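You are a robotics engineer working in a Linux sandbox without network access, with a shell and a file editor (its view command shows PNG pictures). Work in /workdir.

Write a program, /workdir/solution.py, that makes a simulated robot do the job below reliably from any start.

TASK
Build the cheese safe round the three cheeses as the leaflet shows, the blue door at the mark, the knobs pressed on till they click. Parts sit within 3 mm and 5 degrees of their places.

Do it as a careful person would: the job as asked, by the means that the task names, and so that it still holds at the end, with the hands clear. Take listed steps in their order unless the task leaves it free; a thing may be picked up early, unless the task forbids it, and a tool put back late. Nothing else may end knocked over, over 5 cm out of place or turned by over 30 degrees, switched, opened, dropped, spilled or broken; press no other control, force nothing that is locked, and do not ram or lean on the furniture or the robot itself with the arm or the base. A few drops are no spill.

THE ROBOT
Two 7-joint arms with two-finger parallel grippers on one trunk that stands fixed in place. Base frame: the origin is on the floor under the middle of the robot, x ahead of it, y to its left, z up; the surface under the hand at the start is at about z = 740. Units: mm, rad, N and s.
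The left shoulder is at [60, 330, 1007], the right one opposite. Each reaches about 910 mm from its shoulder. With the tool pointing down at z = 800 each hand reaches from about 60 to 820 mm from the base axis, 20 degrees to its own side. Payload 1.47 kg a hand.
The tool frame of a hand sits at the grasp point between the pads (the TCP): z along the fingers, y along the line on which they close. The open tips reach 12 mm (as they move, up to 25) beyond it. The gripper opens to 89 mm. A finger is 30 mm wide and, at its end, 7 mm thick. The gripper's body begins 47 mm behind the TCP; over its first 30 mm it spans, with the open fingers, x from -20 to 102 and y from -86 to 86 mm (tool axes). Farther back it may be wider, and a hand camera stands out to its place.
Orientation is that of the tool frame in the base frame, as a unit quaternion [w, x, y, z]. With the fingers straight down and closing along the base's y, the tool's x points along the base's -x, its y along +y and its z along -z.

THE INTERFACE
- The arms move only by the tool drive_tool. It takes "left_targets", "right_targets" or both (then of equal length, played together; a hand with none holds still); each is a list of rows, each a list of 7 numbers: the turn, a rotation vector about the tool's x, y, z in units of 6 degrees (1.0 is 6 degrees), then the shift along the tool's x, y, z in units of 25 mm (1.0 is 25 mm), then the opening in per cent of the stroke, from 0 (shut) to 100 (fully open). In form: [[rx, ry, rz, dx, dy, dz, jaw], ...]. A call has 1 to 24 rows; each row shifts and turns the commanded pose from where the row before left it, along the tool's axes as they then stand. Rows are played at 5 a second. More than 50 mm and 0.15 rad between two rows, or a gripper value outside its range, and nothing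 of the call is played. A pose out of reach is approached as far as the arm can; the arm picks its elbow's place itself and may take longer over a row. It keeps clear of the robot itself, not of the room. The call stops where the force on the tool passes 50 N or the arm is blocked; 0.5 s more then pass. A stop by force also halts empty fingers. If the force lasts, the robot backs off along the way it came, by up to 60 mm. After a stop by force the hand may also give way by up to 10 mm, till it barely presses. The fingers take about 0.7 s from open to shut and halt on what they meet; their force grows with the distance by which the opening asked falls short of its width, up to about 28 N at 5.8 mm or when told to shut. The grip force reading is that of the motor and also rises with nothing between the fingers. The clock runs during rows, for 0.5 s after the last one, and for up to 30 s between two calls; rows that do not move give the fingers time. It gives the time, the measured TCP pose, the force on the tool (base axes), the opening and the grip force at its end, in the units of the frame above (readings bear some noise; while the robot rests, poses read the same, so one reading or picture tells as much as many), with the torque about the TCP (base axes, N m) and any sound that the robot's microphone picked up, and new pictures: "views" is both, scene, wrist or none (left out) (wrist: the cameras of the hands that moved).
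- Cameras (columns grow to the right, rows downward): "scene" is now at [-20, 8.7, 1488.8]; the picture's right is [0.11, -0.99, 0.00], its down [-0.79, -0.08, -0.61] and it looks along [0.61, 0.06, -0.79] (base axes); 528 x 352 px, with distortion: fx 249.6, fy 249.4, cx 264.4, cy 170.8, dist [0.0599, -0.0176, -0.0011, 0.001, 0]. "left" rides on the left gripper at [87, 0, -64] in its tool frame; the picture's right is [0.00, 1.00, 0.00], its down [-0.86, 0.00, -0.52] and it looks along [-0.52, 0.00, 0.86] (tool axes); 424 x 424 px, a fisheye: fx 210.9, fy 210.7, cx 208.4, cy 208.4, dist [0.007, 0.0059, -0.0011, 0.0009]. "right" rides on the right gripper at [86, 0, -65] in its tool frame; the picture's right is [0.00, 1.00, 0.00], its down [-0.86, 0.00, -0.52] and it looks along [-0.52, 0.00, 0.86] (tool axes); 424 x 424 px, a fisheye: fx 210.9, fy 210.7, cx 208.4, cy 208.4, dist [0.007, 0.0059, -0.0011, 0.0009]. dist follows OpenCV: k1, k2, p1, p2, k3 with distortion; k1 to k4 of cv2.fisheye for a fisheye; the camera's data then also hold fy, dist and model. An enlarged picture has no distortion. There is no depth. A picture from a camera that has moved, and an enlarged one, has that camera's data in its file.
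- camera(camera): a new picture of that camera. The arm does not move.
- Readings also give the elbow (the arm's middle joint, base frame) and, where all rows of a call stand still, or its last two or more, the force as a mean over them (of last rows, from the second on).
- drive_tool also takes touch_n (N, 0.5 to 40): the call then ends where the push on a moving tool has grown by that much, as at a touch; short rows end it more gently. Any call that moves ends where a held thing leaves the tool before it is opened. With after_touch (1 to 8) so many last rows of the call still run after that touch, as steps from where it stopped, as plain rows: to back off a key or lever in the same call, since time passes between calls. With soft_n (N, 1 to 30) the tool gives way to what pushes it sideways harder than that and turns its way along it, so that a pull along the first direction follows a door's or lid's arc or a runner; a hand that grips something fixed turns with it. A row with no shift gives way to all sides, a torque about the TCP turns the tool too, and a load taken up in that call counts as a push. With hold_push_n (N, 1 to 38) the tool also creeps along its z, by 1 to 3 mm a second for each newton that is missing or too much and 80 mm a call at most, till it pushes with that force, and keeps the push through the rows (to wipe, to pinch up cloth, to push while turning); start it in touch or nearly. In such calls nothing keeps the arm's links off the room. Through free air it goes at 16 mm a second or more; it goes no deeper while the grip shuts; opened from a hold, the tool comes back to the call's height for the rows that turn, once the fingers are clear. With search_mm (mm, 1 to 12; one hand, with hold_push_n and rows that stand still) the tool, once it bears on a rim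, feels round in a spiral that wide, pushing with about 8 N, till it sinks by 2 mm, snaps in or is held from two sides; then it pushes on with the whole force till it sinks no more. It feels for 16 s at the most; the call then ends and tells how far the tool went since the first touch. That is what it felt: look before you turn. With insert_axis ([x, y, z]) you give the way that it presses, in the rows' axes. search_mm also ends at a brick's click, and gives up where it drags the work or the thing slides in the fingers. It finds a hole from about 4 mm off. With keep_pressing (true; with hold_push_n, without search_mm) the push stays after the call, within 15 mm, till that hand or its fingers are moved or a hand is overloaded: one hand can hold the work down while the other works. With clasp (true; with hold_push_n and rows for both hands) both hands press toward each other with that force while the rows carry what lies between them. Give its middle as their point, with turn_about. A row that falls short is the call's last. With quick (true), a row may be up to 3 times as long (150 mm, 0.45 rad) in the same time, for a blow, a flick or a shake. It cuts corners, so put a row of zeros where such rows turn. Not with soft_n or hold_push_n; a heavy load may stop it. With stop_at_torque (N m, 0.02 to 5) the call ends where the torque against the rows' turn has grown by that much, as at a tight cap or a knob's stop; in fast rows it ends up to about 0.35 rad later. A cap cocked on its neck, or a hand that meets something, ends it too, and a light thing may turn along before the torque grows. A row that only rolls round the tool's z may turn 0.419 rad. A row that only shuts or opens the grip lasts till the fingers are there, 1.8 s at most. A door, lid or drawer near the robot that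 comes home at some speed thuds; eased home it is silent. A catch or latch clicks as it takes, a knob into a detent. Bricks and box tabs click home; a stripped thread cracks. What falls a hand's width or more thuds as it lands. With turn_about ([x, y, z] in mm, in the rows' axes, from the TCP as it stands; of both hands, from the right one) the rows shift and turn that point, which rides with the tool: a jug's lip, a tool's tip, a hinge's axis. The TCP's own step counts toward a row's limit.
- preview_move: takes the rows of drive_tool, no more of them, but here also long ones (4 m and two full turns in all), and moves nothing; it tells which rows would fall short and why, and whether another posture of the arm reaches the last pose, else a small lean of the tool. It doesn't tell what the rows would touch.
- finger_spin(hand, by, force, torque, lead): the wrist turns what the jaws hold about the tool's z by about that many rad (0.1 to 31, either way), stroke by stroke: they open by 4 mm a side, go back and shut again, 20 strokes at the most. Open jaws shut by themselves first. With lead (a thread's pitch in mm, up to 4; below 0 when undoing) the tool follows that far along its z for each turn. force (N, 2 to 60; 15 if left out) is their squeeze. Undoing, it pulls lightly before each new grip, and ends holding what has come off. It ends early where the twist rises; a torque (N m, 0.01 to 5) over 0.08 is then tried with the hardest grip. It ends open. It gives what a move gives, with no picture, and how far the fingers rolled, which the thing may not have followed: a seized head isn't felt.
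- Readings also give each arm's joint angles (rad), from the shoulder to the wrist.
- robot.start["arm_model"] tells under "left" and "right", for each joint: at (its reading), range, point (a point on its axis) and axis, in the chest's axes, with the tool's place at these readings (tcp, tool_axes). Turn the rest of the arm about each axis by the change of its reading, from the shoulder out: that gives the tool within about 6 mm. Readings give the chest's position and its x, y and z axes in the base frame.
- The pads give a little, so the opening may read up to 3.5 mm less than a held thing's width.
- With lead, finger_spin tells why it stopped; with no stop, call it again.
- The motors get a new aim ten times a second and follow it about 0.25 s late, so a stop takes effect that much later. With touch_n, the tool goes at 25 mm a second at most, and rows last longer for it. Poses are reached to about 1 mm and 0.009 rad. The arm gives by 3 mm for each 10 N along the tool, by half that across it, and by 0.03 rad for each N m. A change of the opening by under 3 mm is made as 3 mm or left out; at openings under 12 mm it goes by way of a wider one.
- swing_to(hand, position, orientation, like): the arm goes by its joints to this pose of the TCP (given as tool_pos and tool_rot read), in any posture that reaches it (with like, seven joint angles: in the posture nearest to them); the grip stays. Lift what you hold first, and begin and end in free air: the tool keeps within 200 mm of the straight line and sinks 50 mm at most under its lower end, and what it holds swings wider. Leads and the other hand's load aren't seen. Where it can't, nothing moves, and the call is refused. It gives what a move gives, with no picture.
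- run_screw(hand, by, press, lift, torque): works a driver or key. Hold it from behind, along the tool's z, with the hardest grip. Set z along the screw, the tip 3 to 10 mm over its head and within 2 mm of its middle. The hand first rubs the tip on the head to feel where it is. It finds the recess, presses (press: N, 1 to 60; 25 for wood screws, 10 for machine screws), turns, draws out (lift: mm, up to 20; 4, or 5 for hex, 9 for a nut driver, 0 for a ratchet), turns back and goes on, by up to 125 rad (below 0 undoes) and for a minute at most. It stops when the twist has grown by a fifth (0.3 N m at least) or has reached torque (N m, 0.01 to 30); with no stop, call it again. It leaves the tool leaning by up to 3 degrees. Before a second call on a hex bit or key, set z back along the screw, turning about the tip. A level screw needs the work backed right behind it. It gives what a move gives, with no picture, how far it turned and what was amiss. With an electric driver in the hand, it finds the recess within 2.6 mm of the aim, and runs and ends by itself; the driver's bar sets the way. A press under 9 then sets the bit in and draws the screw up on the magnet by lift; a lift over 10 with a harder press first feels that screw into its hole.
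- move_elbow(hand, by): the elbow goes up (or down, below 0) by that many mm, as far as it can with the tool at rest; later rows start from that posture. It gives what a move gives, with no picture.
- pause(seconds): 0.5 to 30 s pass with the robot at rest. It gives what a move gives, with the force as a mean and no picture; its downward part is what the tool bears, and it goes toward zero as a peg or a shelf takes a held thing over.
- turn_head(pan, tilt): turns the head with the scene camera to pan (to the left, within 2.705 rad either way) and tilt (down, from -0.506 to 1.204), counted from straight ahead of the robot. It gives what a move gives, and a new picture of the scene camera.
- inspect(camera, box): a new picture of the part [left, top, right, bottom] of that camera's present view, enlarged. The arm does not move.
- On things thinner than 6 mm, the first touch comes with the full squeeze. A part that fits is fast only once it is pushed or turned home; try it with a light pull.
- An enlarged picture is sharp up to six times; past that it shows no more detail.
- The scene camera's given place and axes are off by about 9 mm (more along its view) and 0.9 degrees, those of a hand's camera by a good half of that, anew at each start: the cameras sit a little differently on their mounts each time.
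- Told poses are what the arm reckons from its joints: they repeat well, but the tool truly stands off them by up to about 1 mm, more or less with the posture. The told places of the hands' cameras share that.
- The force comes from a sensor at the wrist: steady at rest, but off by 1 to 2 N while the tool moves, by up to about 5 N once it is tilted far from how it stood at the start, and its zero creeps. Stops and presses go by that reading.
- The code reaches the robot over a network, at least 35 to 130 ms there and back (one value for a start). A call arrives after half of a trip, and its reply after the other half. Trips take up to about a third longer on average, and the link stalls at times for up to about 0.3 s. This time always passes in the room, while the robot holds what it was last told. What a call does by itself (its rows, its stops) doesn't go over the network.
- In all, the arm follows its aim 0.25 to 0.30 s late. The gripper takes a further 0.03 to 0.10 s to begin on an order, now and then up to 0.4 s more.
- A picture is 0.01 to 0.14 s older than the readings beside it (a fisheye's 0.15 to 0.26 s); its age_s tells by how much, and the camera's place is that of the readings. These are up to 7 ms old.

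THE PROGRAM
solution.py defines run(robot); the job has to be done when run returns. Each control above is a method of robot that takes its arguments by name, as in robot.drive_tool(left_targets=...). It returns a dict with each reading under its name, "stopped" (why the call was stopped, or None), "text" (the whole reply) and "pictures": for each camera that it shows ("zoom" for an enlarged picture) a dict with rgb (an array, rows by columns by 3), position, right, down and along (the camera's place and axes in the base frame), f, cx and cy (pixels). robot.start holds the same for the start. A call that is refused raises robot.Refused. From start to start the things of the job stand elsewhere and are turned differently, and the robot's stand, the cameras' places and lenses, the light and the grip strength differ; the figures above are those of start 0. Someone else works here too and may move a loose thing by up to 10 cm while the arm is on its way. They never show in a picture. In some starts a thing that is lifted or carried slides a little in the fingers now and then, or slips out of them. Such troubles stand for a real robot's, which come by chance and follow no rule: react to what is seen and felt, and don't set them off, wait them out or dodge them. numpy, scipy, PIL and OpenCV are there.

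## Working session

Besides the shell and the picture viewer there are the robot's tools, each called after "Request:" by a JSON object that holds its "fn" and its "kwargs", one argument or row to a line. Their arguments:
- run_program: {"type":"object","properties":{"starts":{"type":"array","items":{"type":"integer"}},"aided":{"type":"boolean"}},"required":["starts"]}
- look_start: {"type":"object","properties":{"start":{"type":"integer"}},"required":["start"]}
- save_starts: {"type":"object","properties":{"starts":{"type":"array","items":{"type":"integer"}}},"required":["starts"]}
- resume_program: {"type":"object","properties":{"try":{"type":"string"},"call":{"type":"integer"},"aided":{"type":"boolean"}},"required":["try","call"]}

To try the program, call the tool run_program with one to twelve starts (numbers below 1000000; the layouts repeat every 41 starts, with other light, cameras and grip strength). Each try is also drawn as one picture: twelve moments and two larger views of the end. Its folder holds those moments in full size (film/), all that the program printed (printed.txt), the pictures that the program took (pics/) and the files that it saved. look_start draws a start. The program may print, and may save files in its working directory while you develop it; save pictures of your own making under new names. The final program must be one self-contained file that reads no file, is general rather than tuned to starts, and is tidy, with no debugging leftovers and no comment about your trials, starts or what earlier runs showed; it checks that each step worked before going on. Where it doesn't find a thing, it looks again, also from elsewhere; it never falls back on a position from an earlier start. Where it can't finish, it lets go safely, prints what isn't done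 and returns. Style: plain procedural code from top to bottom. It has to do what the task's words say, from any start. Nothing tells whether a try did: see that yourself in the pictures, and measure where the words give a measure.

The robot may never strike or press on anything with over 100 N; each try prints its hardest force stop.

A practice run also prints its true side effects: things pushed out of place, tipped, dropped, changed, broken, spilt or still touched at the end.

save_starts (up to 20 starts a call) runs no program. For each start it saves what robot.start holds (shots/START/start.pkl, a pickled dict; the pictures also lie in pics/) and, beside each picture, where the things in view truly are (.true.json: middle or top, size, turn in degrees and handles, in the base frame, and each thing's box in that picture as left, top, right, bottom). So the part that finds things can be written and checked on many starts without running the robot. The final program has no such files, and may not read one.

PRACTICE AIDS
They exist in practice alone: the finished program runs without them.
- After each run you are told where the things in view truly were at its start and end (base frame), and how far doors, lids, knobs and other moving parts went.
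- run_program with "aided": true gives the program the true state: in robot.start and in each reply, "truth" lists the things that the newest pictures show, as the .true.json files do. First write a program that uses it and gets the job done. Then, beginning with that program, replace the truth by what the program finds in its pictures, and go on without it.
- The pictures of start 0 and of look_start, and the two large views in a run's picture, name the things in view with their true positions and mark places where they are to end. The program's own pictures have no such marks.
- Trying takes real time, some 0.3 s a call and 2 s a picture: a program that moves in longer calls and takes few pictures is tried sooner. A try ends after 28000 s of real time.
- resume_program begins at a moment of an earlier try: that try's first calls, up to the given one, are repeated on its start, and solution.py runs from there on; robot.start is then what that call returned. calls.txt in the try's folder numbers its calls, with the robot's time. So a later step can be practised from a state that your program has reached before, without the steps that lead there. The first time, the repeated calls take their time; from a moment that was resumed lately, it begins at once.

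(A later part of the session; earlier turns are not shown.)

```bash
cd /workdir && wc -l src/* && cat dev/build.sh
```

```text
  157 src/a_head.py
  149 src/b_kit.py
  236 src/c_vision.py
  212 src/d_motion.py
  415 src/e_find.py
  247 src/f_plan.py
  396 src/g_steps.py
  153 src/z_run.py
 1965 total
#!/bin/bash
# usage: build.sh            final program
#        build.sh dev        with logging
#        build.sh RUN STEP   with logging, resuming after that step of that run
#        build.sh file.py    with a test file
cd /workdir
if [ -z "$1" ]; then cat src/[a-z]_*.py > solution.py
elif [ -f "$1" ]; then cat src/[a-z]_*.py dev/hooks.py dev/full.py "$1" > solution.py
else cat src/[a-z]_*.py dev/hooks.py dev/full.py > solution.py
  if [ -n "$2" ]; then r=$(basename $(ls -d runs/$1*|head -1)); echo "RESUME=('$r',$2)" >> solution.py; grep "== $(printf %02d $2):" runs/$r/printed.txt; fi
fi
python -m py_compile solution.py && (python -m pyflakes solution.py 2>/dev/null | grep -v redefinition; wc -l solution.py)
```

```bash
cd /workdir && cat src/a_head.py src/b_kit.py src/f_plan.py
```

```text
"""Build the cheese safe: base, cheeses, posts, gauze panels, roof, knobs, door.

Lengths are in mm and angles in degrees; poses are 4 x 4 matrices in the base frame of the robot.
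"""
import itertools

import cv2
import numpy as np
from scipy.ndimage import maximum_filter1d
from scipy.optimize import least_squares
from scipy.spatial.transform import Rotation
from scipy.stats import theilslopes

TABLE = 740.0
TOP = (240, 930, -660, 630)   # the part of the table that is searched: x and y, from and to
TURNS = np.arange(-180, 180, 4)
SHOULDER = {"left": np.array([60.0, 330.0, 1007.0]), "right": np.array([60.0, -330.0, 1007.0])}
UPPER_ARM, FOREARM, WRIST_OFFSET, HAND_LENGTH = 297.7, 351.2, 76.0, 246.7
STROKE = 88.9
SLIDING_ROOM = 15.0           # kept free under a carried thing, in case it slides in the fingers
KNOB_LIFT = 10.0              # how high a knob is carried over what is below it

link = {}     # the robot, its newest readings and the cameras' lenses
jaw = {}      # commanded opening of each hand
mount = {}    # measured error of each camera's place, as a twist
things = {}   # name -> pose of everything on the table
seat = {}     # name -> the rack or base that a thing stands in
load = {}     # hand -> name of the thing it holds, and its pose in the tool's axes
fallen = set()   # what has slipped out of the fingers and has not been taken up again
refuted = []  # places where a close look has found nothing
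fitted = []   # the parts that have been put in and checked


class Trouble(Exception):
    """A step did not work."""


# ---------------------------------------------------------------- geometry

def twist(values):
    """Pose from a shift and a rotation vector."""
    pose = np.eye(4)
    pose[:3, 3] = values[:3]
    pose[:3, :3] = cv2.Rodrigues(np.radians(np.array(values[3:], float)))[0]
    return pose


def untwist(pose):
    return np.r_[pose[:3, 3], np.degrees(Rotation.from_matrix(pose[:3, :3]).as_rotvec())]


def frame(x=0.0, y=0.0, z=0.0, yaw=0.0):
    return twist([x, y, z, 0, 0, yaw])


def pitch(angle):
    return twist([0, 0, 0, 0, angle, 0])


def inv(pose):
    return np.linalg.inv(pose)


def apply(pose, points):
    return np.asarray(points, float) @ pose[:3, :3].T + pose[:3, 3]


def yaw_of(pose):
    return np.degrees(np.arctan2(pose[..., 1, 0], pose[..., 0, 0]))


def wrap(angle):
    return (angle + 180.0) % 360.0 - 180.0


def raised(pose, height):
    return frame(z=height) @ pose


def upright(pose, z):
    return frame(pose[0, 3], pose[1, 3], z, yaw_of(pose))


def apart(one, other):
    return float(np.linalg.norm(one[:2, 3] - other[:2, 3]))


def between(start, end, share):
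    return start @ twist(untwist(inv(start) @ end) * share)


def ramp(value, zero, one):
    return np.clip((value - zero) / (one - zero), 0.0, 1.0)


def grip(x=0.0, y=0.0, z=0.0, yaw=0.0, tilt=0.0):
    """Tool pointing down with its camera on the side `yaw`; a positive tilt lifts the camera."""
    return frame(x, y, z, yaw) @ pitch(-tilt) @ np.diag([1.0, -1.0, -1.0, 1.0])


def box(x0, x1, y0, y1, z0, z1):
    return np.array([[x0, y0, z0], [x1, y1, z1]], float)


def polygon(corners, z):
    points = [(x, y, z) for x, y in corners]
    return list(zip(points, points[1:] + points[:1]))


def rectangle(x, y, half_x, half_y, z):
    return polygon([(x + half_x * a, y + half_y * b) for a, b in ((-1, -1), (1, -1), (1, 1), (-1, 1))], z)


def prism(corners, z0, z1):
    return polygon(corners, z0) + polygon(corners, z1) + [((x, y, z0), (x, y, z1)) for x, y in corners]


def cuboid(solid):
    (x0, y0, z0), (x1, y1, z1) = solid
    return prism([(x0, y0), (x1, y0), (x1, y1), (x0, y1)], z0, z1)


def hole(edges):
    return [(end, start) for start, end in edges]


def circle(x, y, radius, z, count=16):
    turns = np.arange(count) * 2 * np.pi / count
    return np.c_[x + radius * np.cos(turns), y + radius * np.sin(turns), np.full(count, float(z))]


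def hoop(x, y, radius, z, count=16):
    return polygon(circle(x, y, radius, z, count)[:, :2], z)


def lattice(xs, ys, zs):
    return np.array(list(itertools.product(xs, ys, zs)), float)


def skin(solids, gap):
    """Points spread over the faces of boxes."""
    points = []
    for solid in solids:
        grid = lattice(*[np.linspace(a, b, int(np.ceil((b - a) / gap)) + 1) for a, b in solid.T])
        points.append(grid[((grid == solid[0]) | (grid == solid[1])).any(1)])
    return np.vstack(points)


def distance_to(points, solids):
    """Signed distance of each point from the nearest of the (pose, box) solids."""
    nearest = np.full(np.shape(points)[:-1], 1000.0)
    for pose, solid in solids:
        out = np.abs((points - pose[:3, 3]) @ pose[:3, :3] - solid.mean(0)) - (solid[1] - solid[0]) / 2
        nearest = np.minimum(nearest, np.linalg.norm(np.maximum(out, 0), axis=-1) + np.minimum(out.max(-1), 0))
    return nearest


# ---------------------------------------------------------------- the kit
# Each shape has its origin under its middle (a post: at its shoulder). The door side is -y.

BASE_TOP, POST_TOP, PIN_TOP, TENON = 30.0, 130.0, 151.0, 16.0
HALF_PANEL, PANEL_TOP, DOOR_FRAME, DOOR_TOP, HALF_BLOCK = 72.4, 128.0, 147.0, 166.0, 26.0
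ROOF_TOP, HANDLE_TOP, CHEESE_TOP, KNOB_TOP = 10.0, 34.0, 36.0, 21.0
CHEESES, POSTS, PANELS, KNOBS = (["%s %d" % (kind, index + 1) for index in range(count)]
                                 for kind, count in (("cheese", 3), ("post", 4), ("panel", 3), ("knob", 4)))
RINGS = [(0.0, 31.5), (-36.4, -31.5), (36.4, -31.5)]
CORNERS = [(-80, -80, 0), (80, -80, 90), (80, 80, 180), (-80, 80, -90)]
PIN = (-4.0, -4.0)
POST_OUTLINE = [(-12, -12), (12, -12), (12, -3.6), (7, -3.6), (7, 3.6), (12, 3.6), (12, 12),
                (3.6, 12), (3.6, 7), (-3.6, 7), (-3.6, 12), (-12, 12)]
SLOTS = (-63, -21, 21, 63)
RACKED = {"post rack": {name: frame(x, 0, 24) for name, x in zip(POSTS, (-90, -30, 30, 90))},
          "panel rack": {name: frame(0, y, 6) for name, y in zip(PANELS + ["door"], SLOTS)}}

SOLIDS = {
    "base": [box(-105, 105, -105, 105, 0, BASE_TOP)],
    "cheese": [box(-25, 25, -10, 10, 0, CHEESE_TOP), box(-10, 10, -25, 25, 0, CHEESE_TOP),
               box(-19, 19, -19, 19, 0, CHEESE_TOP)],
    "post": [box(-12, 12, -12, 12, 0, POST_TOP), box(-8, 0, -8, 0, POST_TOP, PIN_TOP), box(-7, 7, -7, 7, -TENON, 0)],
    "panel": [box(-HALF_PANEL, HALF_PANEL, -3, 3, 0, PANEL_TOP)],
    "door": [box(-HALF_PANEL, HALF_PANEL, -3, 3, 0, DOOR_FRAME),
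             box(-HALF_BLOCK, HALF_BLOCK, -7, 7, DOOR_FRAME, DOOR_TOP)],
    "roof": [box(-105, 105, -105, 105, 0, ROOF_TOP), box(-35, 35, -7, 7, ROOF_TOP, HANDLE_TOP)],
    "knob": [box(-9, 9, -9, 9, 0, KNOB_TOP)],
    "post rack": [box(-120, 120, -30, 30, 0, 24)],
    "panel rack": [box(-85.9, 85.9, -79.8, 79.8, 0, 28)],
    "leaflet": [box(-215, 215, 0, 130, 0, 100), box(-215, 215, 20, 130, 100, 200), box(-215, 215, 40, 130, 200, 310)],
}

EDGES = {
    "base": rectangle(0, 0, 105, 105, BASE_TOP) + hole(rectangle(0, -96.3, 34.9, 5.8, BASE_TOP))
    + hole([edge for x, y, _ in CORNERS for edge in rectangle(x, y, 7.4, 7.4, BASE_TOP)]),
    "post": [apply(frame(yaw=turn), edge) for turn in (0, 90, 180, 270)
             for edge in polygon([(12, 3.6), (12, 12), (3.6, 12)], POST_TOP)[:2]],
    "post rack": cuboid(SOLIDS["post rack"][0]),
    "panel rack": cuboid(SOLIDS["panel rack"][0]) + [edge for y in SLOTS for edge in rectangle(0, y, 74, 3.5, 28)],
    "panel": rectangle(0, 0, HALF_PANEL, 3, PANEL_TOP),
    "door": rectangle(0, 0, HALF_PANEL, 3, DOOR_FRAME) + cuboid(SOLIDS["door"][0])[8:],
    "roof": rectangle(0, 0, 105, 105, ROOF_TOP) + rectangle(0, 0, 105, 105, 0) + hole(rectangle(0, -80, 73.6, 4.3, ROOF_TOP))
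    + hole([edge for x, y, _ in CORNERS for edge in hoop(1.05 * x, 1.05 * y, 4.6, ROOF_TOP, 12)]),
}

GROOVE = polygon([(12, -3.6), (7, -3.6), (7, 3.6), (12, 3.6)], POST_TOP)[:3]
HELD_EDGES = {"post": prism(POST_OUTLINE, 0, POST_TOP), "panel": cuboid(SOLIDS["panel"][0]),
              "door": cuboid(SOLIDS["door"][0])}
WHOLE_POST = HELD_EDGES["post"] + cuboid(SOLIDS["post"][1])[8:] + cuboid(SOLIDS["post"][2])
LIT = ("base", "post", "panel", "roof")
ROUND = {"cheese": [(22, 0), (25, 6), (25, 30), (22, 36)],
         "knob": [(4.3, 0), (8.9, 0), (9.4, 0.5), (9.4, 15.7), (4, 21)]}
PROFILES = dict(ROUND, post=[(7, -TENON), (12, 0), (12, POST_TOP)])
RESTS = {"cheese": [(0, 0), (0, 5), (7, 0), (14, 0), (21, 0), (90, 0)],   # lean and lift; it may rest on a ring or an edge
         "knob": [(0, 0), (90, 0), (135, 0), (180, 0)]}

SPAN = np.linspace(-95, 95, 7)
PATCHES = {
    "base": [("wood", 1.0, np.vstack([lattice([-97, 97], SPAN, [BASE_TOP]), lattice([-50, 50], [-97, 97], [BASE_TOP])])),
             ("wood", -0.5, np.vstack([lattice([-125, 125], SPAN, [15]), lattice(SPAN, [-125, 125], [15])])),
             ("blue", 0.6, lattice([-29, -24, 24, 29], [-97], [BASE_TOP])),
             ("dark", 0.6, lattice([-82, -78, 78, 82], [-82, -78, 78, 82], [BASE_TOP])),
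             ("dark", 0.4, np.vstack([circle(x, y, 29, BASE_TOP + 3, 8) for x, y in RINGS]))],
    "roof": [("wood", 1.0, np.vstack([lattice(SPAN, [-97, -60, 60, 97], [ROOF_TOP]),
                                      lattice([-97, 97], [-30, 0, 30], [ROOF_TOP])])),
             ("wood", -0.5, np.vstack([lattice([-115, 115], SPAN, [ROOF_TOP]), lattice(SPAN, [-120, 120], [ROOF_TOP])])),
             ("dark", 0.7, lattice([-28, -14, 0, 14, 28], [0], [16, 28])),
             ("wood", -0.5, lattice(np.linspace(-65, 65, 7), [-80], [ROOF_TOP]))],
    "cheese": [("warm", 0.7, np.vstack([circle(0, 0, 22, 4, 8), circle(0, 0, 22, 33, 8)])),
               ("wood", 0.5, circle(0, 0, 15, 36, 8)), ("yellow", 0.3, circle(0, 0, 20, 8, 8)),
               ("warm", -1.8, circle(0, 0, 46, 18))],
    "knob": [("dark", 1.0, np.vstack([circle(0, 0, 6, 3, 6), circle(0, 0, 6, 16, 6)])),
             ("dark", -1.5, circle(0, 0, 23, 10)), ("covered", -0.5, circle(0, 0, 23, 10))],
    "post": [("wood", 1.0, lattice([-7, 7], [-7, 7], [30, 80, 128]))],
    "panel": [("wood", 1.0, np.vstack([lattice(np.linspace(-68, 68, 7), [0], [124]), lattice([-67, 67], [0], [60, 90])]))],
    "door": [("blue", 1.0, np.vstack([lattice(np.linspace(-68, 68, 7), [0], [140]), lattice([-18, 0, 18], [0], [160])]))],
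    "post rack": [("dark", 1.0, lattice(np.linspace(-116, 116, 9), [-27, 27], [2, 24])),
                  ("dark", -0.5, np.vstack([lattice([-60, 0, 60], [-38, 38], [0, 24]), lattice([-128, 128], [0], [0, 24])]))],
    "panel rack": [("dark", 1.0, skin([box(-82, 82, -75, 75, 28, 28)], 42)),
                   ("dark", -0.5, lattice([-102, 102], [-60, 0, 60], [12]))],
    "leaflet": [("white", 1.0, lattice(np.linspace(-200, 200, 11), [8], [12])),
                ("white", 0.5, lattice([-200, 0, 200], [30], [100])),
                ("white", -1.0, np.vstack([lattice(np.linspace(-200, 200, 9), [-12], [0]),
                                           lattice([-222, 222], [8], [12])]))],
}
ON_WOOD = {"cheese": [("yellow", 1.0, np.vstack([circle(0, 0, 18, 6, 8), circle(0, 0, 18, 18, 8)])),
                      ("yellow", -1.0, circle(0, 0, 46, 18))],
           "knob": PATCHES["knob"][:2]}
FALLEN_POST = {90: [("wood", 1.0, lattice(np.linspace(-60, 60, 9), [-6, 6], [12, 22])),
                    ("wood", -1.0, lattice(np.linspace(-60, 60, 9), [-32, 32], [12])),
                    ("wood", -0.3, lattice([-98, 98], [-8, 8], [12]))],
               0: [("wood", 1.0, lattice([-7, 7], [-7, 7], [20, 80, 144])),
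                   ("wood", -1.0, lattice([0], [-28, 28], [20, 80, 144])),
                   ("wood", -1.0, np.vstack([lattice([-14], [-6, 6], [0]), lattice([18], [-6, 6], [160])]))]}
LEAST_SCORE = {"base": 0.55, "roof": 0.6, "post rack": 0.5, "panel rack": 0.45, "leaflet": 0.5, "cheese": 0.66, "knob": 0.5}
LARGE = ["base", "roof", "post rack", "panel rack", "leaflet"]


def kind_of(name):
    return name.rstrip(" 0123456789")


def lean_of(pose):
    return np.degrees(np.arccos(np.clip(pose[2, 2], -1, 1)))


def resting(kind, lean):
    """Pose of a cheese, post or knob that rests over the origin with its top leant toward +x."""
    pose = pitch(lean) @ frame(z=-PROFILES[kind][-1][1] / 2)
    return raised(pose, -apply(pose, [(radius, 0, z) for radius, z in PROFILES[kind]])[:, 2].min())


def lying(name):
    return lean_of(things[name]) > 45


def footing(name):
    """The pose under the middle of a thing, also if it has toppled: upright, or along a post's underside."""
    lean = 90 if name in POSTS else lean_of(things[name])
    return things[name] @ inv(resting(kind_of(name), lean)) if lying(name) else things[name]


def solids_of(names):
    return [(things[name], solid) for name in names for solid in SOLIDS[kind_of(name)]]


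def all_but(*names):
    return solids_of([name for name in things if name not in names])


def finger_reach(opening):
    """How far the finger tips stand beyond the tool point."""
    return np.sqrt(55.0 ** 2 - (opening / 2 - 8.6) ** 2) - 30.0


def hand_solids(opening):
    half, tip = opening / 2, finger_reach(opening)
    solids = [box(-30, 30, -53, 53, -150, -49), box(-52, -30, -20, 20, -120, -70), box(-45, 45, -45, 45, -280, -140)]
    for y0, y1, z0, z1, x in ((half, half + 7, tip - 10, tip, 15), (half, half + 11, tip - 46, tip - 10, 15),
                              (half / 2 + 3, half + 22, tip - 56, tip - 46, 14),
                              (half / 2 + 3, half + 38, tip - 64, tip - 56, 10),
                              (half / 2 + 3, 60 + 0.31 * opening, tip - 90, tip - 64, 10)):
        solids += [box(-x, x, y0, y1, z0, z1), box(-x, x, -y1, -y0, z0, z1)]
    return solids


CAMERA_SOLIDS = [box(72, 103, -12, 12, -90, -50), box(30, 75, -6, 6, -125, -80)]


# ---------------------------------------------------------------- planning

def pinch(low, width, yaw=0.0, tilt=0.0, x=0.0, y=0.0):
    """Tool pose that holds a thing of some width with the lowest corner of the fingers at the height `low`."""
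    lean = np.radians(tilt)
    return grip(x, y, low + 15 * abs(np.sin(lean)) + 8 * np.cos(lean), yaw, tilt) @ frame(z=8 - finger_reach(width))


# For each kind: its width in the jaws, their opening round it, how far the empty hand stays above its grip,
# how far it is lifted to come free, and how high it is held over its place.
HANDLING = {"cheese": (50, 68, 48, 25, 80), "post": (24, 42, 79, 30, 46), "panel": (6, 22, 52, 32, 160),
            "roof": (14, 40, 40, 20, 32), "knob": (19, 42, 40, KNOB_LIFT, 40), "door": (14, 32, 48, 32, 168)}
LIGHT_GRIP = {"knob": 17.0}   # the opening asked for; fingers that are told to shut would flick a sliding knob away
SAME_TURNS = {"cheese": range(0, 360, 15), "knob": range(0, 360, 6), "panel": (0, 180), "door": (0, 180),
              "post": (0,), "roof": (0,)}

# Grasps as (cost, tool pose). Deep ones come cheapest, since a thing may slide in the fingers.
GRIPS = {
    "cheese": [(abs(tilt) / 8, pinch(6, 50, 0, tilt)) for tilt in (0, 12, -12, 24)],
    "post": [(abs(tilt) / 6 + (46 - depth) / 3, pinch(POST_TOP - depth - abs(tilt) / 4, 24, yaw, tilt))
             for depth in (46, 36, 24) for yaw in (0, 90, 180, 270) for tilt in (0, 12, -12, 24, -24)],
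    "panel": [(abs(tilt) / 5 + x / 15 + (38 - depth) / 4, pinch(PANEL_TOP - depth, 6, 0, tilt, x)) for depth in (38, 30, 20)
              for tilt, x in ((0, 0), (7, 0), (-7, 0), (-14, 10), (0, 46), (-7, 42), (-14, 36), (-21, 35))],
    "roof": [(abs(tilt) / 6, pinch(ROOF_TOP + 1.5, 14, yaw, tilt)) for yaw in (0, 180) for tilt in (0, 10, -10, 20)],
    "knob": [(abs(tilt) / 6 + x / 2, pinch(2.5, 19, 0, tilt, x))
             for tilt, x in ((0, 0), (12, 0), (-12, 0), (24, 0), (-24, 0), (36, 0), (-12, 9), (-22, 10))],
    "door": [(abs(tilt) / 6 + (36 - depth) / 2, pinch(DOOR_TOP - depth, 14, 0, tilt))
             for depth in (36, 29) for tilt in (0, 8, -8, 16, 24)]
    + [(16 + abs(tilt) / 8, pinch(DOOR_FRAME + 1.5, 2 * HALF_BLOCK, 90, tilt)) for tilt in (0, 8, 16, 24, -8, -16)],
}

# Grasps for a toppled thing whose top leans toward +x. The first can right it; the others only move it.
LYING_GRIPS = {
    "post": [(0, pinch(2, 24, 0, -27, 35))]
    + [(6 + tilt / 6 + abs(x) / 15, frame(yaw=yaw) @ pinch(2, 24, 0, tilt, x))
       for yaw in (0, 180) for tilt in (0, 15, 30) for x in (0, 25, -25, 50, -50)],
    "cheese": [(0, pinch(17.5, 50, 0, -15, -1))]
    + [(6 + abs(tilt) / 6, pinch(15, 50, yaw, tilt)) for yaw in (0, 180) for tilt in (0, 15, -15, 30)],
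    "knob": [(0, pinch(2, 19, 0, -15, 6))]
    + [(6 + abs(tilt) / 6 + abs(x) / 6 + 5 * (yaw % 90 > 0), frame(yaw=yaw) @ pinch(2, 19, 0, tilt, x))
       for yaw in range(0, 360, 10) for tilt, x in ((0, 0), (15, 0), (-15, 0), (30, 0), (0, 9), (0, -9), (-12, 9), (-22, 10))],
}

# The base is slid by the walls of two rings, or by the wall of one: (cost, width, tool pose).
SLIDING_GRIPS = [(0, 27, pinch(BASE_TOP + 0.8, 27, yaw + flip, 0, x, y))
                 for x, y, yaw in ((0, -31.5, 90), (18.2, 0, 30), (-18.2, 0, 150)) for flip in (0, 180)] + [
    (2 + tilt / 8, 7, frame(x, y, 0, outward + turn) @ frame(0, 27.5, 0, flip) @ pinch(BASE_TOP + 0.8, 7, 0, tilt, tilt / 3))
    for (x, y), outward in zip(RINGS, (0, 120, -120)) for turn in (-80, -40, 0, 40, 80) for flip in (0, 180)
    for tilt in (0, 12, 22)]

PLACES = {
    "cheese": [frame(x, y, BASE_TOP) for x, y in RINGS],
    "post": [frame(x, y, BASE_TOP, yaw) for x, y, yaw in CORNERS],
    "panel": [frame(80, 0, BASE_TOP, 90), frame(0, 80, BASE_TOP), frame(-80, 0, BASE_TOP, 90)],
    "roof": [frame(z=BASE_TOP + POST_TOP)],
    "knob": [frame(1.05 * x, 1.05 * y, BASE_TOP + POST_TOP + ROOF_TOP) for x, y, _ in CORNERS],
    "door": [frame(0, -80, BASE_TOP)],
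}
HANDS = {"cheese": ("right", "left"), "post": ("left", "right"), "panel": ("left",), "roof": ("right",),
         "knob": ("right", "left"), "door": ("left",)}
TIGHT, BARRED = 40.0, 100.0   # the costs of a pose that may graze something, and of one that cannot be taken


def by_ends(kind, grasp):
    return kind == "door" and abs(grasp[0, 1]) > 0.7


def handling(kind, grasp):
    """A door that stands too far off to be taken by its faces is taken by the ends of its block, with wider jaws."""
    return (2 * HALF_BLOCK, 70, 36) + HANDLING[kind][3:] if by_ends(kind, grasp) else HANDLING[kind]


def strain(hand, poses):
    """How ill tool poses suit an arm: near 0 if they are easy, BARRED if they cannot be taken."""
    spare, turn = spare_reach(hand, poses), np.abs(wrist_turn(hand, poses))
    return 3 * ramp(spare, 35, 5) + (turn / 140) ** 2 + 6 * ramp(turn, 140, 165) + BARRED * ((spare < 5) | (turn > 165))


def best_pose(hand, poses, lift, width, solids):
    """The cheapest (cost, pose) of some tool poses, from each of which the hand has to rise by `lift`."""
    body, best = hand_points(width), (BARRED, poses[0])
    costs = [strain(hand, raised(pose, lift)) + abs(wrap(yaw_of(pose) - yaw_of(tool(hand)))) / 200 for pose in poses]
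    for index in np.argsort(costs):
        if costs[index] < best[0]:
            room = room_for(body, poses[index], solids)
            tight = 4 * ramp(room, 16, 2) + (room < 2) * (TIGHT - 8 * room)
            best = min(best, (costs[index] + tight, poses[index]), key=lambda option: option[0])
    return best


def best_hold(hand, kind, pose, grasp, lift, solids):
    """The cheapest (cost, tool pose) that holds a thing of some kind standing at `pose` by a given grasp."""
    turns = SAME_TURNS[kind] if abs(pose[2, 2]) > 0.9 else (0,)
    return best_pose(hand, [pose @ frame(yaw=turn) @ grasp for turn in turns], lift, handling(kind, grasp)[1], solids)


def best_delivery(hand, names, goal, grasp):
    """The cheapest (cost, tool pose) to set one of some like things at its goal. With the door, the fingers may meet the roof."""
    kind = kind_of(names[0])
    return best_hold(hand, kind, goal, grasp, HANDLING[kind][4], all_but(*names, *["roof"] * (kind == "door")))


def choose_grasp(names, goal, hands):
    """The cheapest (cost, hand, name, tool pose) to take one of some like things and set it at the goal."""
    kind, best = kind_of(names[0]), (BARRED, None, None, None)
    for hand, (cost, grasp) in itertools.product(hands, (LYING_GRIPS if lying(names[0]) else GRIPS)[kind]):
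        cost, grasp = cost + 2.0 * (hand != link["at work"]), inv(things[names[0]]) @ footing(names[0]) @ grasp
        if cost < best[0] and goal is not None:
            cost += best_delivery(hand, names, goal, grasp)[0]
        for name in names:
            if cost < best[0]:
                more, pose = best_hold(hand, kind, things[name], grasp, handling(kind, grasp)[2], all_but(name))
                best = min(best, (cost + more + apart(pose, tool(hand)) / 300, hand, name, pose), key=lambda option: option[0])
    return best


def cells(points):
    return points[..., 1::-1] / 4 + [200, 0]


def relief():
    """A map of the heights of all things, in cells of 4 mm."""
    heights = np.full((300, 400), TABLE, np.float32)
    for corners in sorted((corners_of([solid], 0) for solid in all_but()), key=lambda points: points[:, 2].max()):
        cv2.fillConvexPoly(heights, cv2.convexHull(np.rint(cells(corners)).astype(np.int32)), corners[:, 2].max())
    return heights


def low_way(hand, goal):
    """Poses that take a knob close over the table and the roof, since it would roll far if it slipped out at a
    height. Where it has to go up, that is well behind the table's edge, yet not behind the safe, where no hand reaches."""
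    start, body, ground = tool(hand), body_of(hand), relief()
    widened = cv2.dilate(ground, cv2.getStructuringElement(cv2.MORPH_ELLIPSE, (9, 9)))
    straight, aside = np.array(crossing(hand, start, goal, 20.0)), np.cross((goal - start)[:3, 3], [0, 0, 1])
    best = (np.inf, None)
    for corner, bend in itertools.product((0.25, 0.5, 0.75), np.linspace(-0.4, 0.4, 17)):
        way = straight.copy()
        way[:, :3, 3] += np.outer(np.interp(np.linspace(0, 1, len(way)), (0, corner, 1), (0, bend, 0)), aside)
        points = body @ way[:, :3, :3].transpose(0, 2, 1) + way[:, None, :3, 3]
        way[:, 2, 3] = maximum_filter1d(way[:, 2, 3] + (sample(widened, cells(points)) - points[..., 2]).max(1), 3) + KNOB_LIFT
        knob = (way @ load[hand][1])[:, :3, 3]
        risk = ramp(knob[:, 2] - sample(ground, cells(knob[None]))[0], 15, 100) + ramp(on_table(knob), 40, 10)
        risk *= 1 + 2 * ramp(on_table(knob), 200, 60) + ramp(knob[:, 0] - things["base"][0, 3], 0, 100)
        cost = (risk[1:] + risk[:-1] + 0.2) @ np.linalg.norm(np.diff(knob, axis=0), axis=1) + 20 * strain(hand, way).max()
        best = min(best, (cost, way), key=lambda option: option[0])
    return distinct([start, *(within_reach(hand, pose, 2.0) for pose in best[1]), goal])


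def base_room(poses, solids):
    """How far the base stays from the solids at each of some poses."""
    own = lattice([-105, 105], [-105, 105], [5]) @ poses[:, :3, :3].transpose(0, 2, 1) + poses[:, None, :3, 3]
    theirs = (corners_of(solids, 0) * [1, 1, 0] + [0, 0, TABLE + 15] - poses[:, None, :3, 3]) @ poses[:, :3, :3]
    return np.minimum(distance_to(own, solids).min(1), distance_to(theirs, [(np.eye(4), SOLIDS["base"][0])]).min(1))


def slide_path(site, solids):
    """The (room, poses) of the roomiest of a few ways for the base to a site."""
    base, shares = things["base"], np.linspace(0, 1, 37)
    (x, y, _), turn = base[:3, 3], wrap(yaw_of(site) - yaw_of(base))
    best = (-np.inf, [base])
    for sideways, turning in itertools.product((1, 0.6, 1.7), (1, 0.5, 2.2)):
        path = [frame(x + (site[0, 3] - x) * share, y + (site[1, 3] - y) * share ** sideways, TABLE,
                      yaw_of(base) + turn * share ** turning) for share in shares]
        rooms = base_room(np.array(path), solids)
        room = 20.0 if rooms.min() > rooms[0] - 1 else min(rooms.min(), 20.0)
        best = max(best, (room, path[::3]), key=lambda option: option[0])
        if room > min(19, rooms[-1] - 1):
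            break
    return best


def in_the_way(path):
    """The cheeses and knobs that the base would run into, and the knobs that would end too close to it."""
    swept = [(pose, SOLIDS["base"][0]) for pose in path]
    gap = {name: distance_to(raised(things[name], 15)[:3, 3], swept[1:]) for name in loose(CHEESES + KNOBS)}
    return [name for name in gap if (len(path) > 1 and gap[name] < (36 if name in CHEESES else 20))
            or (name in KNOBS and distance_to(raised(things[name], 15)[:3, 3], swept[-1:]) < 85)]


def sliding_grip(path):
    """The cheapest (cost, hand, width, grasp) by which a hand can slide the base along a path."""
    solids = all_but("base", *CHEESES, *KNOBS)
    options = sorted(((cost + strain(hand, np.array(path) @ grasp).max() + 2.0 * (hand == "left"), hand, width, grasp)
                      for hand in SHOULDER for cost, width, grasp in SLIDING_GRIPS
                      if np.abs(np.diff(wrist_turn(hand, np.array(path) @ grasp))).max() < 90),
                     key=lambda option: option[0])
    for cost, hand, width, grasp in options:
        body = hand_points(width + 20)
        if cost < BARRED and all(room_for(body, pose @ grasp, solids) > 10 for pose in path[::2]):
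            return cost, hand, width, grasp
    return BARRED, None, None, None


def site_strain(sites):
    """How hard it would be to build on the base at each of some poses."""
    total = 0.0
    for kind in ("post", "panel", "roof", "knob", "door"):
        for place in PLACES[kind]:
            over, costs = sites @ raised(place, HANDLING[kind][4]), []
            for hand, (cost, grasp) in itertools.product(HANDS[kind], GRIPS[kind]):
                grasps = np.array([frame(yaw=turn) @ grasp for turn in SAME_TURNS[kind][::6 if kind == "knob" else 1]])
                if kind in things:
                    cost += strain(hand, raised(things[kind] @ grasps, handling(kind, grasp)[2])).min()
                costs += [cost + strain(hand, over @ turned) for turned in grasps]
            total += (0.3 if kind in ("post", "knob") else 1.0) * np.min(costs, axis=0)
    return total


def choose_site():
    """Where to build: the path of the base to a place that both hands reach well, as short as may be."""
    base, fixed = things["base"], solids_of(["post rack", "panel rack", "roof", "leaflet"])
    spots = lattice(np.arange(420, 660, 10), np.arange(-180, 180, 10), [0])
    yaws = [yaw_of(base)] + [yaw for yaw in range(-180, 180, 15) if abs(wrap(yaw - yaw_of(base))) < 120]
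    sites = np.tile(np.array([frame(z=TABLE, yaw=yaw) for yaw in yaws]), (len(spots), 1, 1, 1))
    sites[..., :2, 3] = spots[:, None, :2]
    sites = np.concatenate([[base], sites.reshape(-1, 4, 4)])
    corners = lattice([-105, 105], [-105, 105], [0]) @ sites[:, :3, :3].transpose(0, 2, 1) + sites[:, None, :3, 3]
    room, inside = base_room(sites, fixed), on_table(corners).min(1)
    usable = (room > 8) & (inside > -10)
    usable[0] = True
    sites, room, inside = sites[usable], room[usable], inside[usable]
    costs = (site_strain(sites) + 4 * ramp(room, 35, 8) + 5 * ramp(inside, 20, -10)
             + np.linalg.norm(sites[:, :2, 3] - base[:2, 3], axis=1) / 100 + np.abs(wrap(yaw_of(sites) - yaw_of(base))) / 40)
    stuck = {name for name in loose(CHEESES + KNOBS) if choose_grasp([name], None, ("right",))[0] > TIGHT}
    best = (np.inf, [base])
    for index in np.argsort(costs)[:600]:
        if costs[index] >= best[0]:
            break
        room, path = slide_path(sites[index], fixed) if index else (20.0, [base])
        blockers = in_the_way(path)
        cost = costs[index] + 6 * ramp(room, 18, 2) + 0.8 * len(blockers) + 20 * len(stuck.intersection(blockers))
        if cost < best[0] and room > 4:
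            best = min(best, (cost + (2 + 0.3 * sliding_grip(path)[0] if index else 0), path), key=lambda option: option[0])
    return best[1]


def free_place(hand, name, near, path):
    """A good place on the table for a cheese, post or knob: close to a pose, and off the path of the base."""
    points = lattice(np.arange(300, 720, 12), np.arange(-120, 560, 12) * np.sign(SHOULDER[hand][1]), [TABLE + 5])
    room = np.min([distance_to(points, all_but(name, *CHEESES, *KNOBS)) - 20, on_table(points) - 40,
                   distance_to(points, solids_of([other for other in loose(CHEESES + KNOBS) if other != name])),
                   distance_to(points, [(pose, SOLIDS["base"][0]) for pose in path]) - 30], axis=0)
    far, wanted = np.linalg.norm(points[:, :2] - SHOULDER[hand][:2], axis=1), 90 if name in POSTS else 60
    cost = np.linalg.norm(points[:, :2] - near[:2, 3], axis=1) + 20 * np.maximum(wanted - room, 0) + 5 * np.maximum(far - 620, 0)
    return frame(*points[cost.argmin(), :2], TABLE)
```

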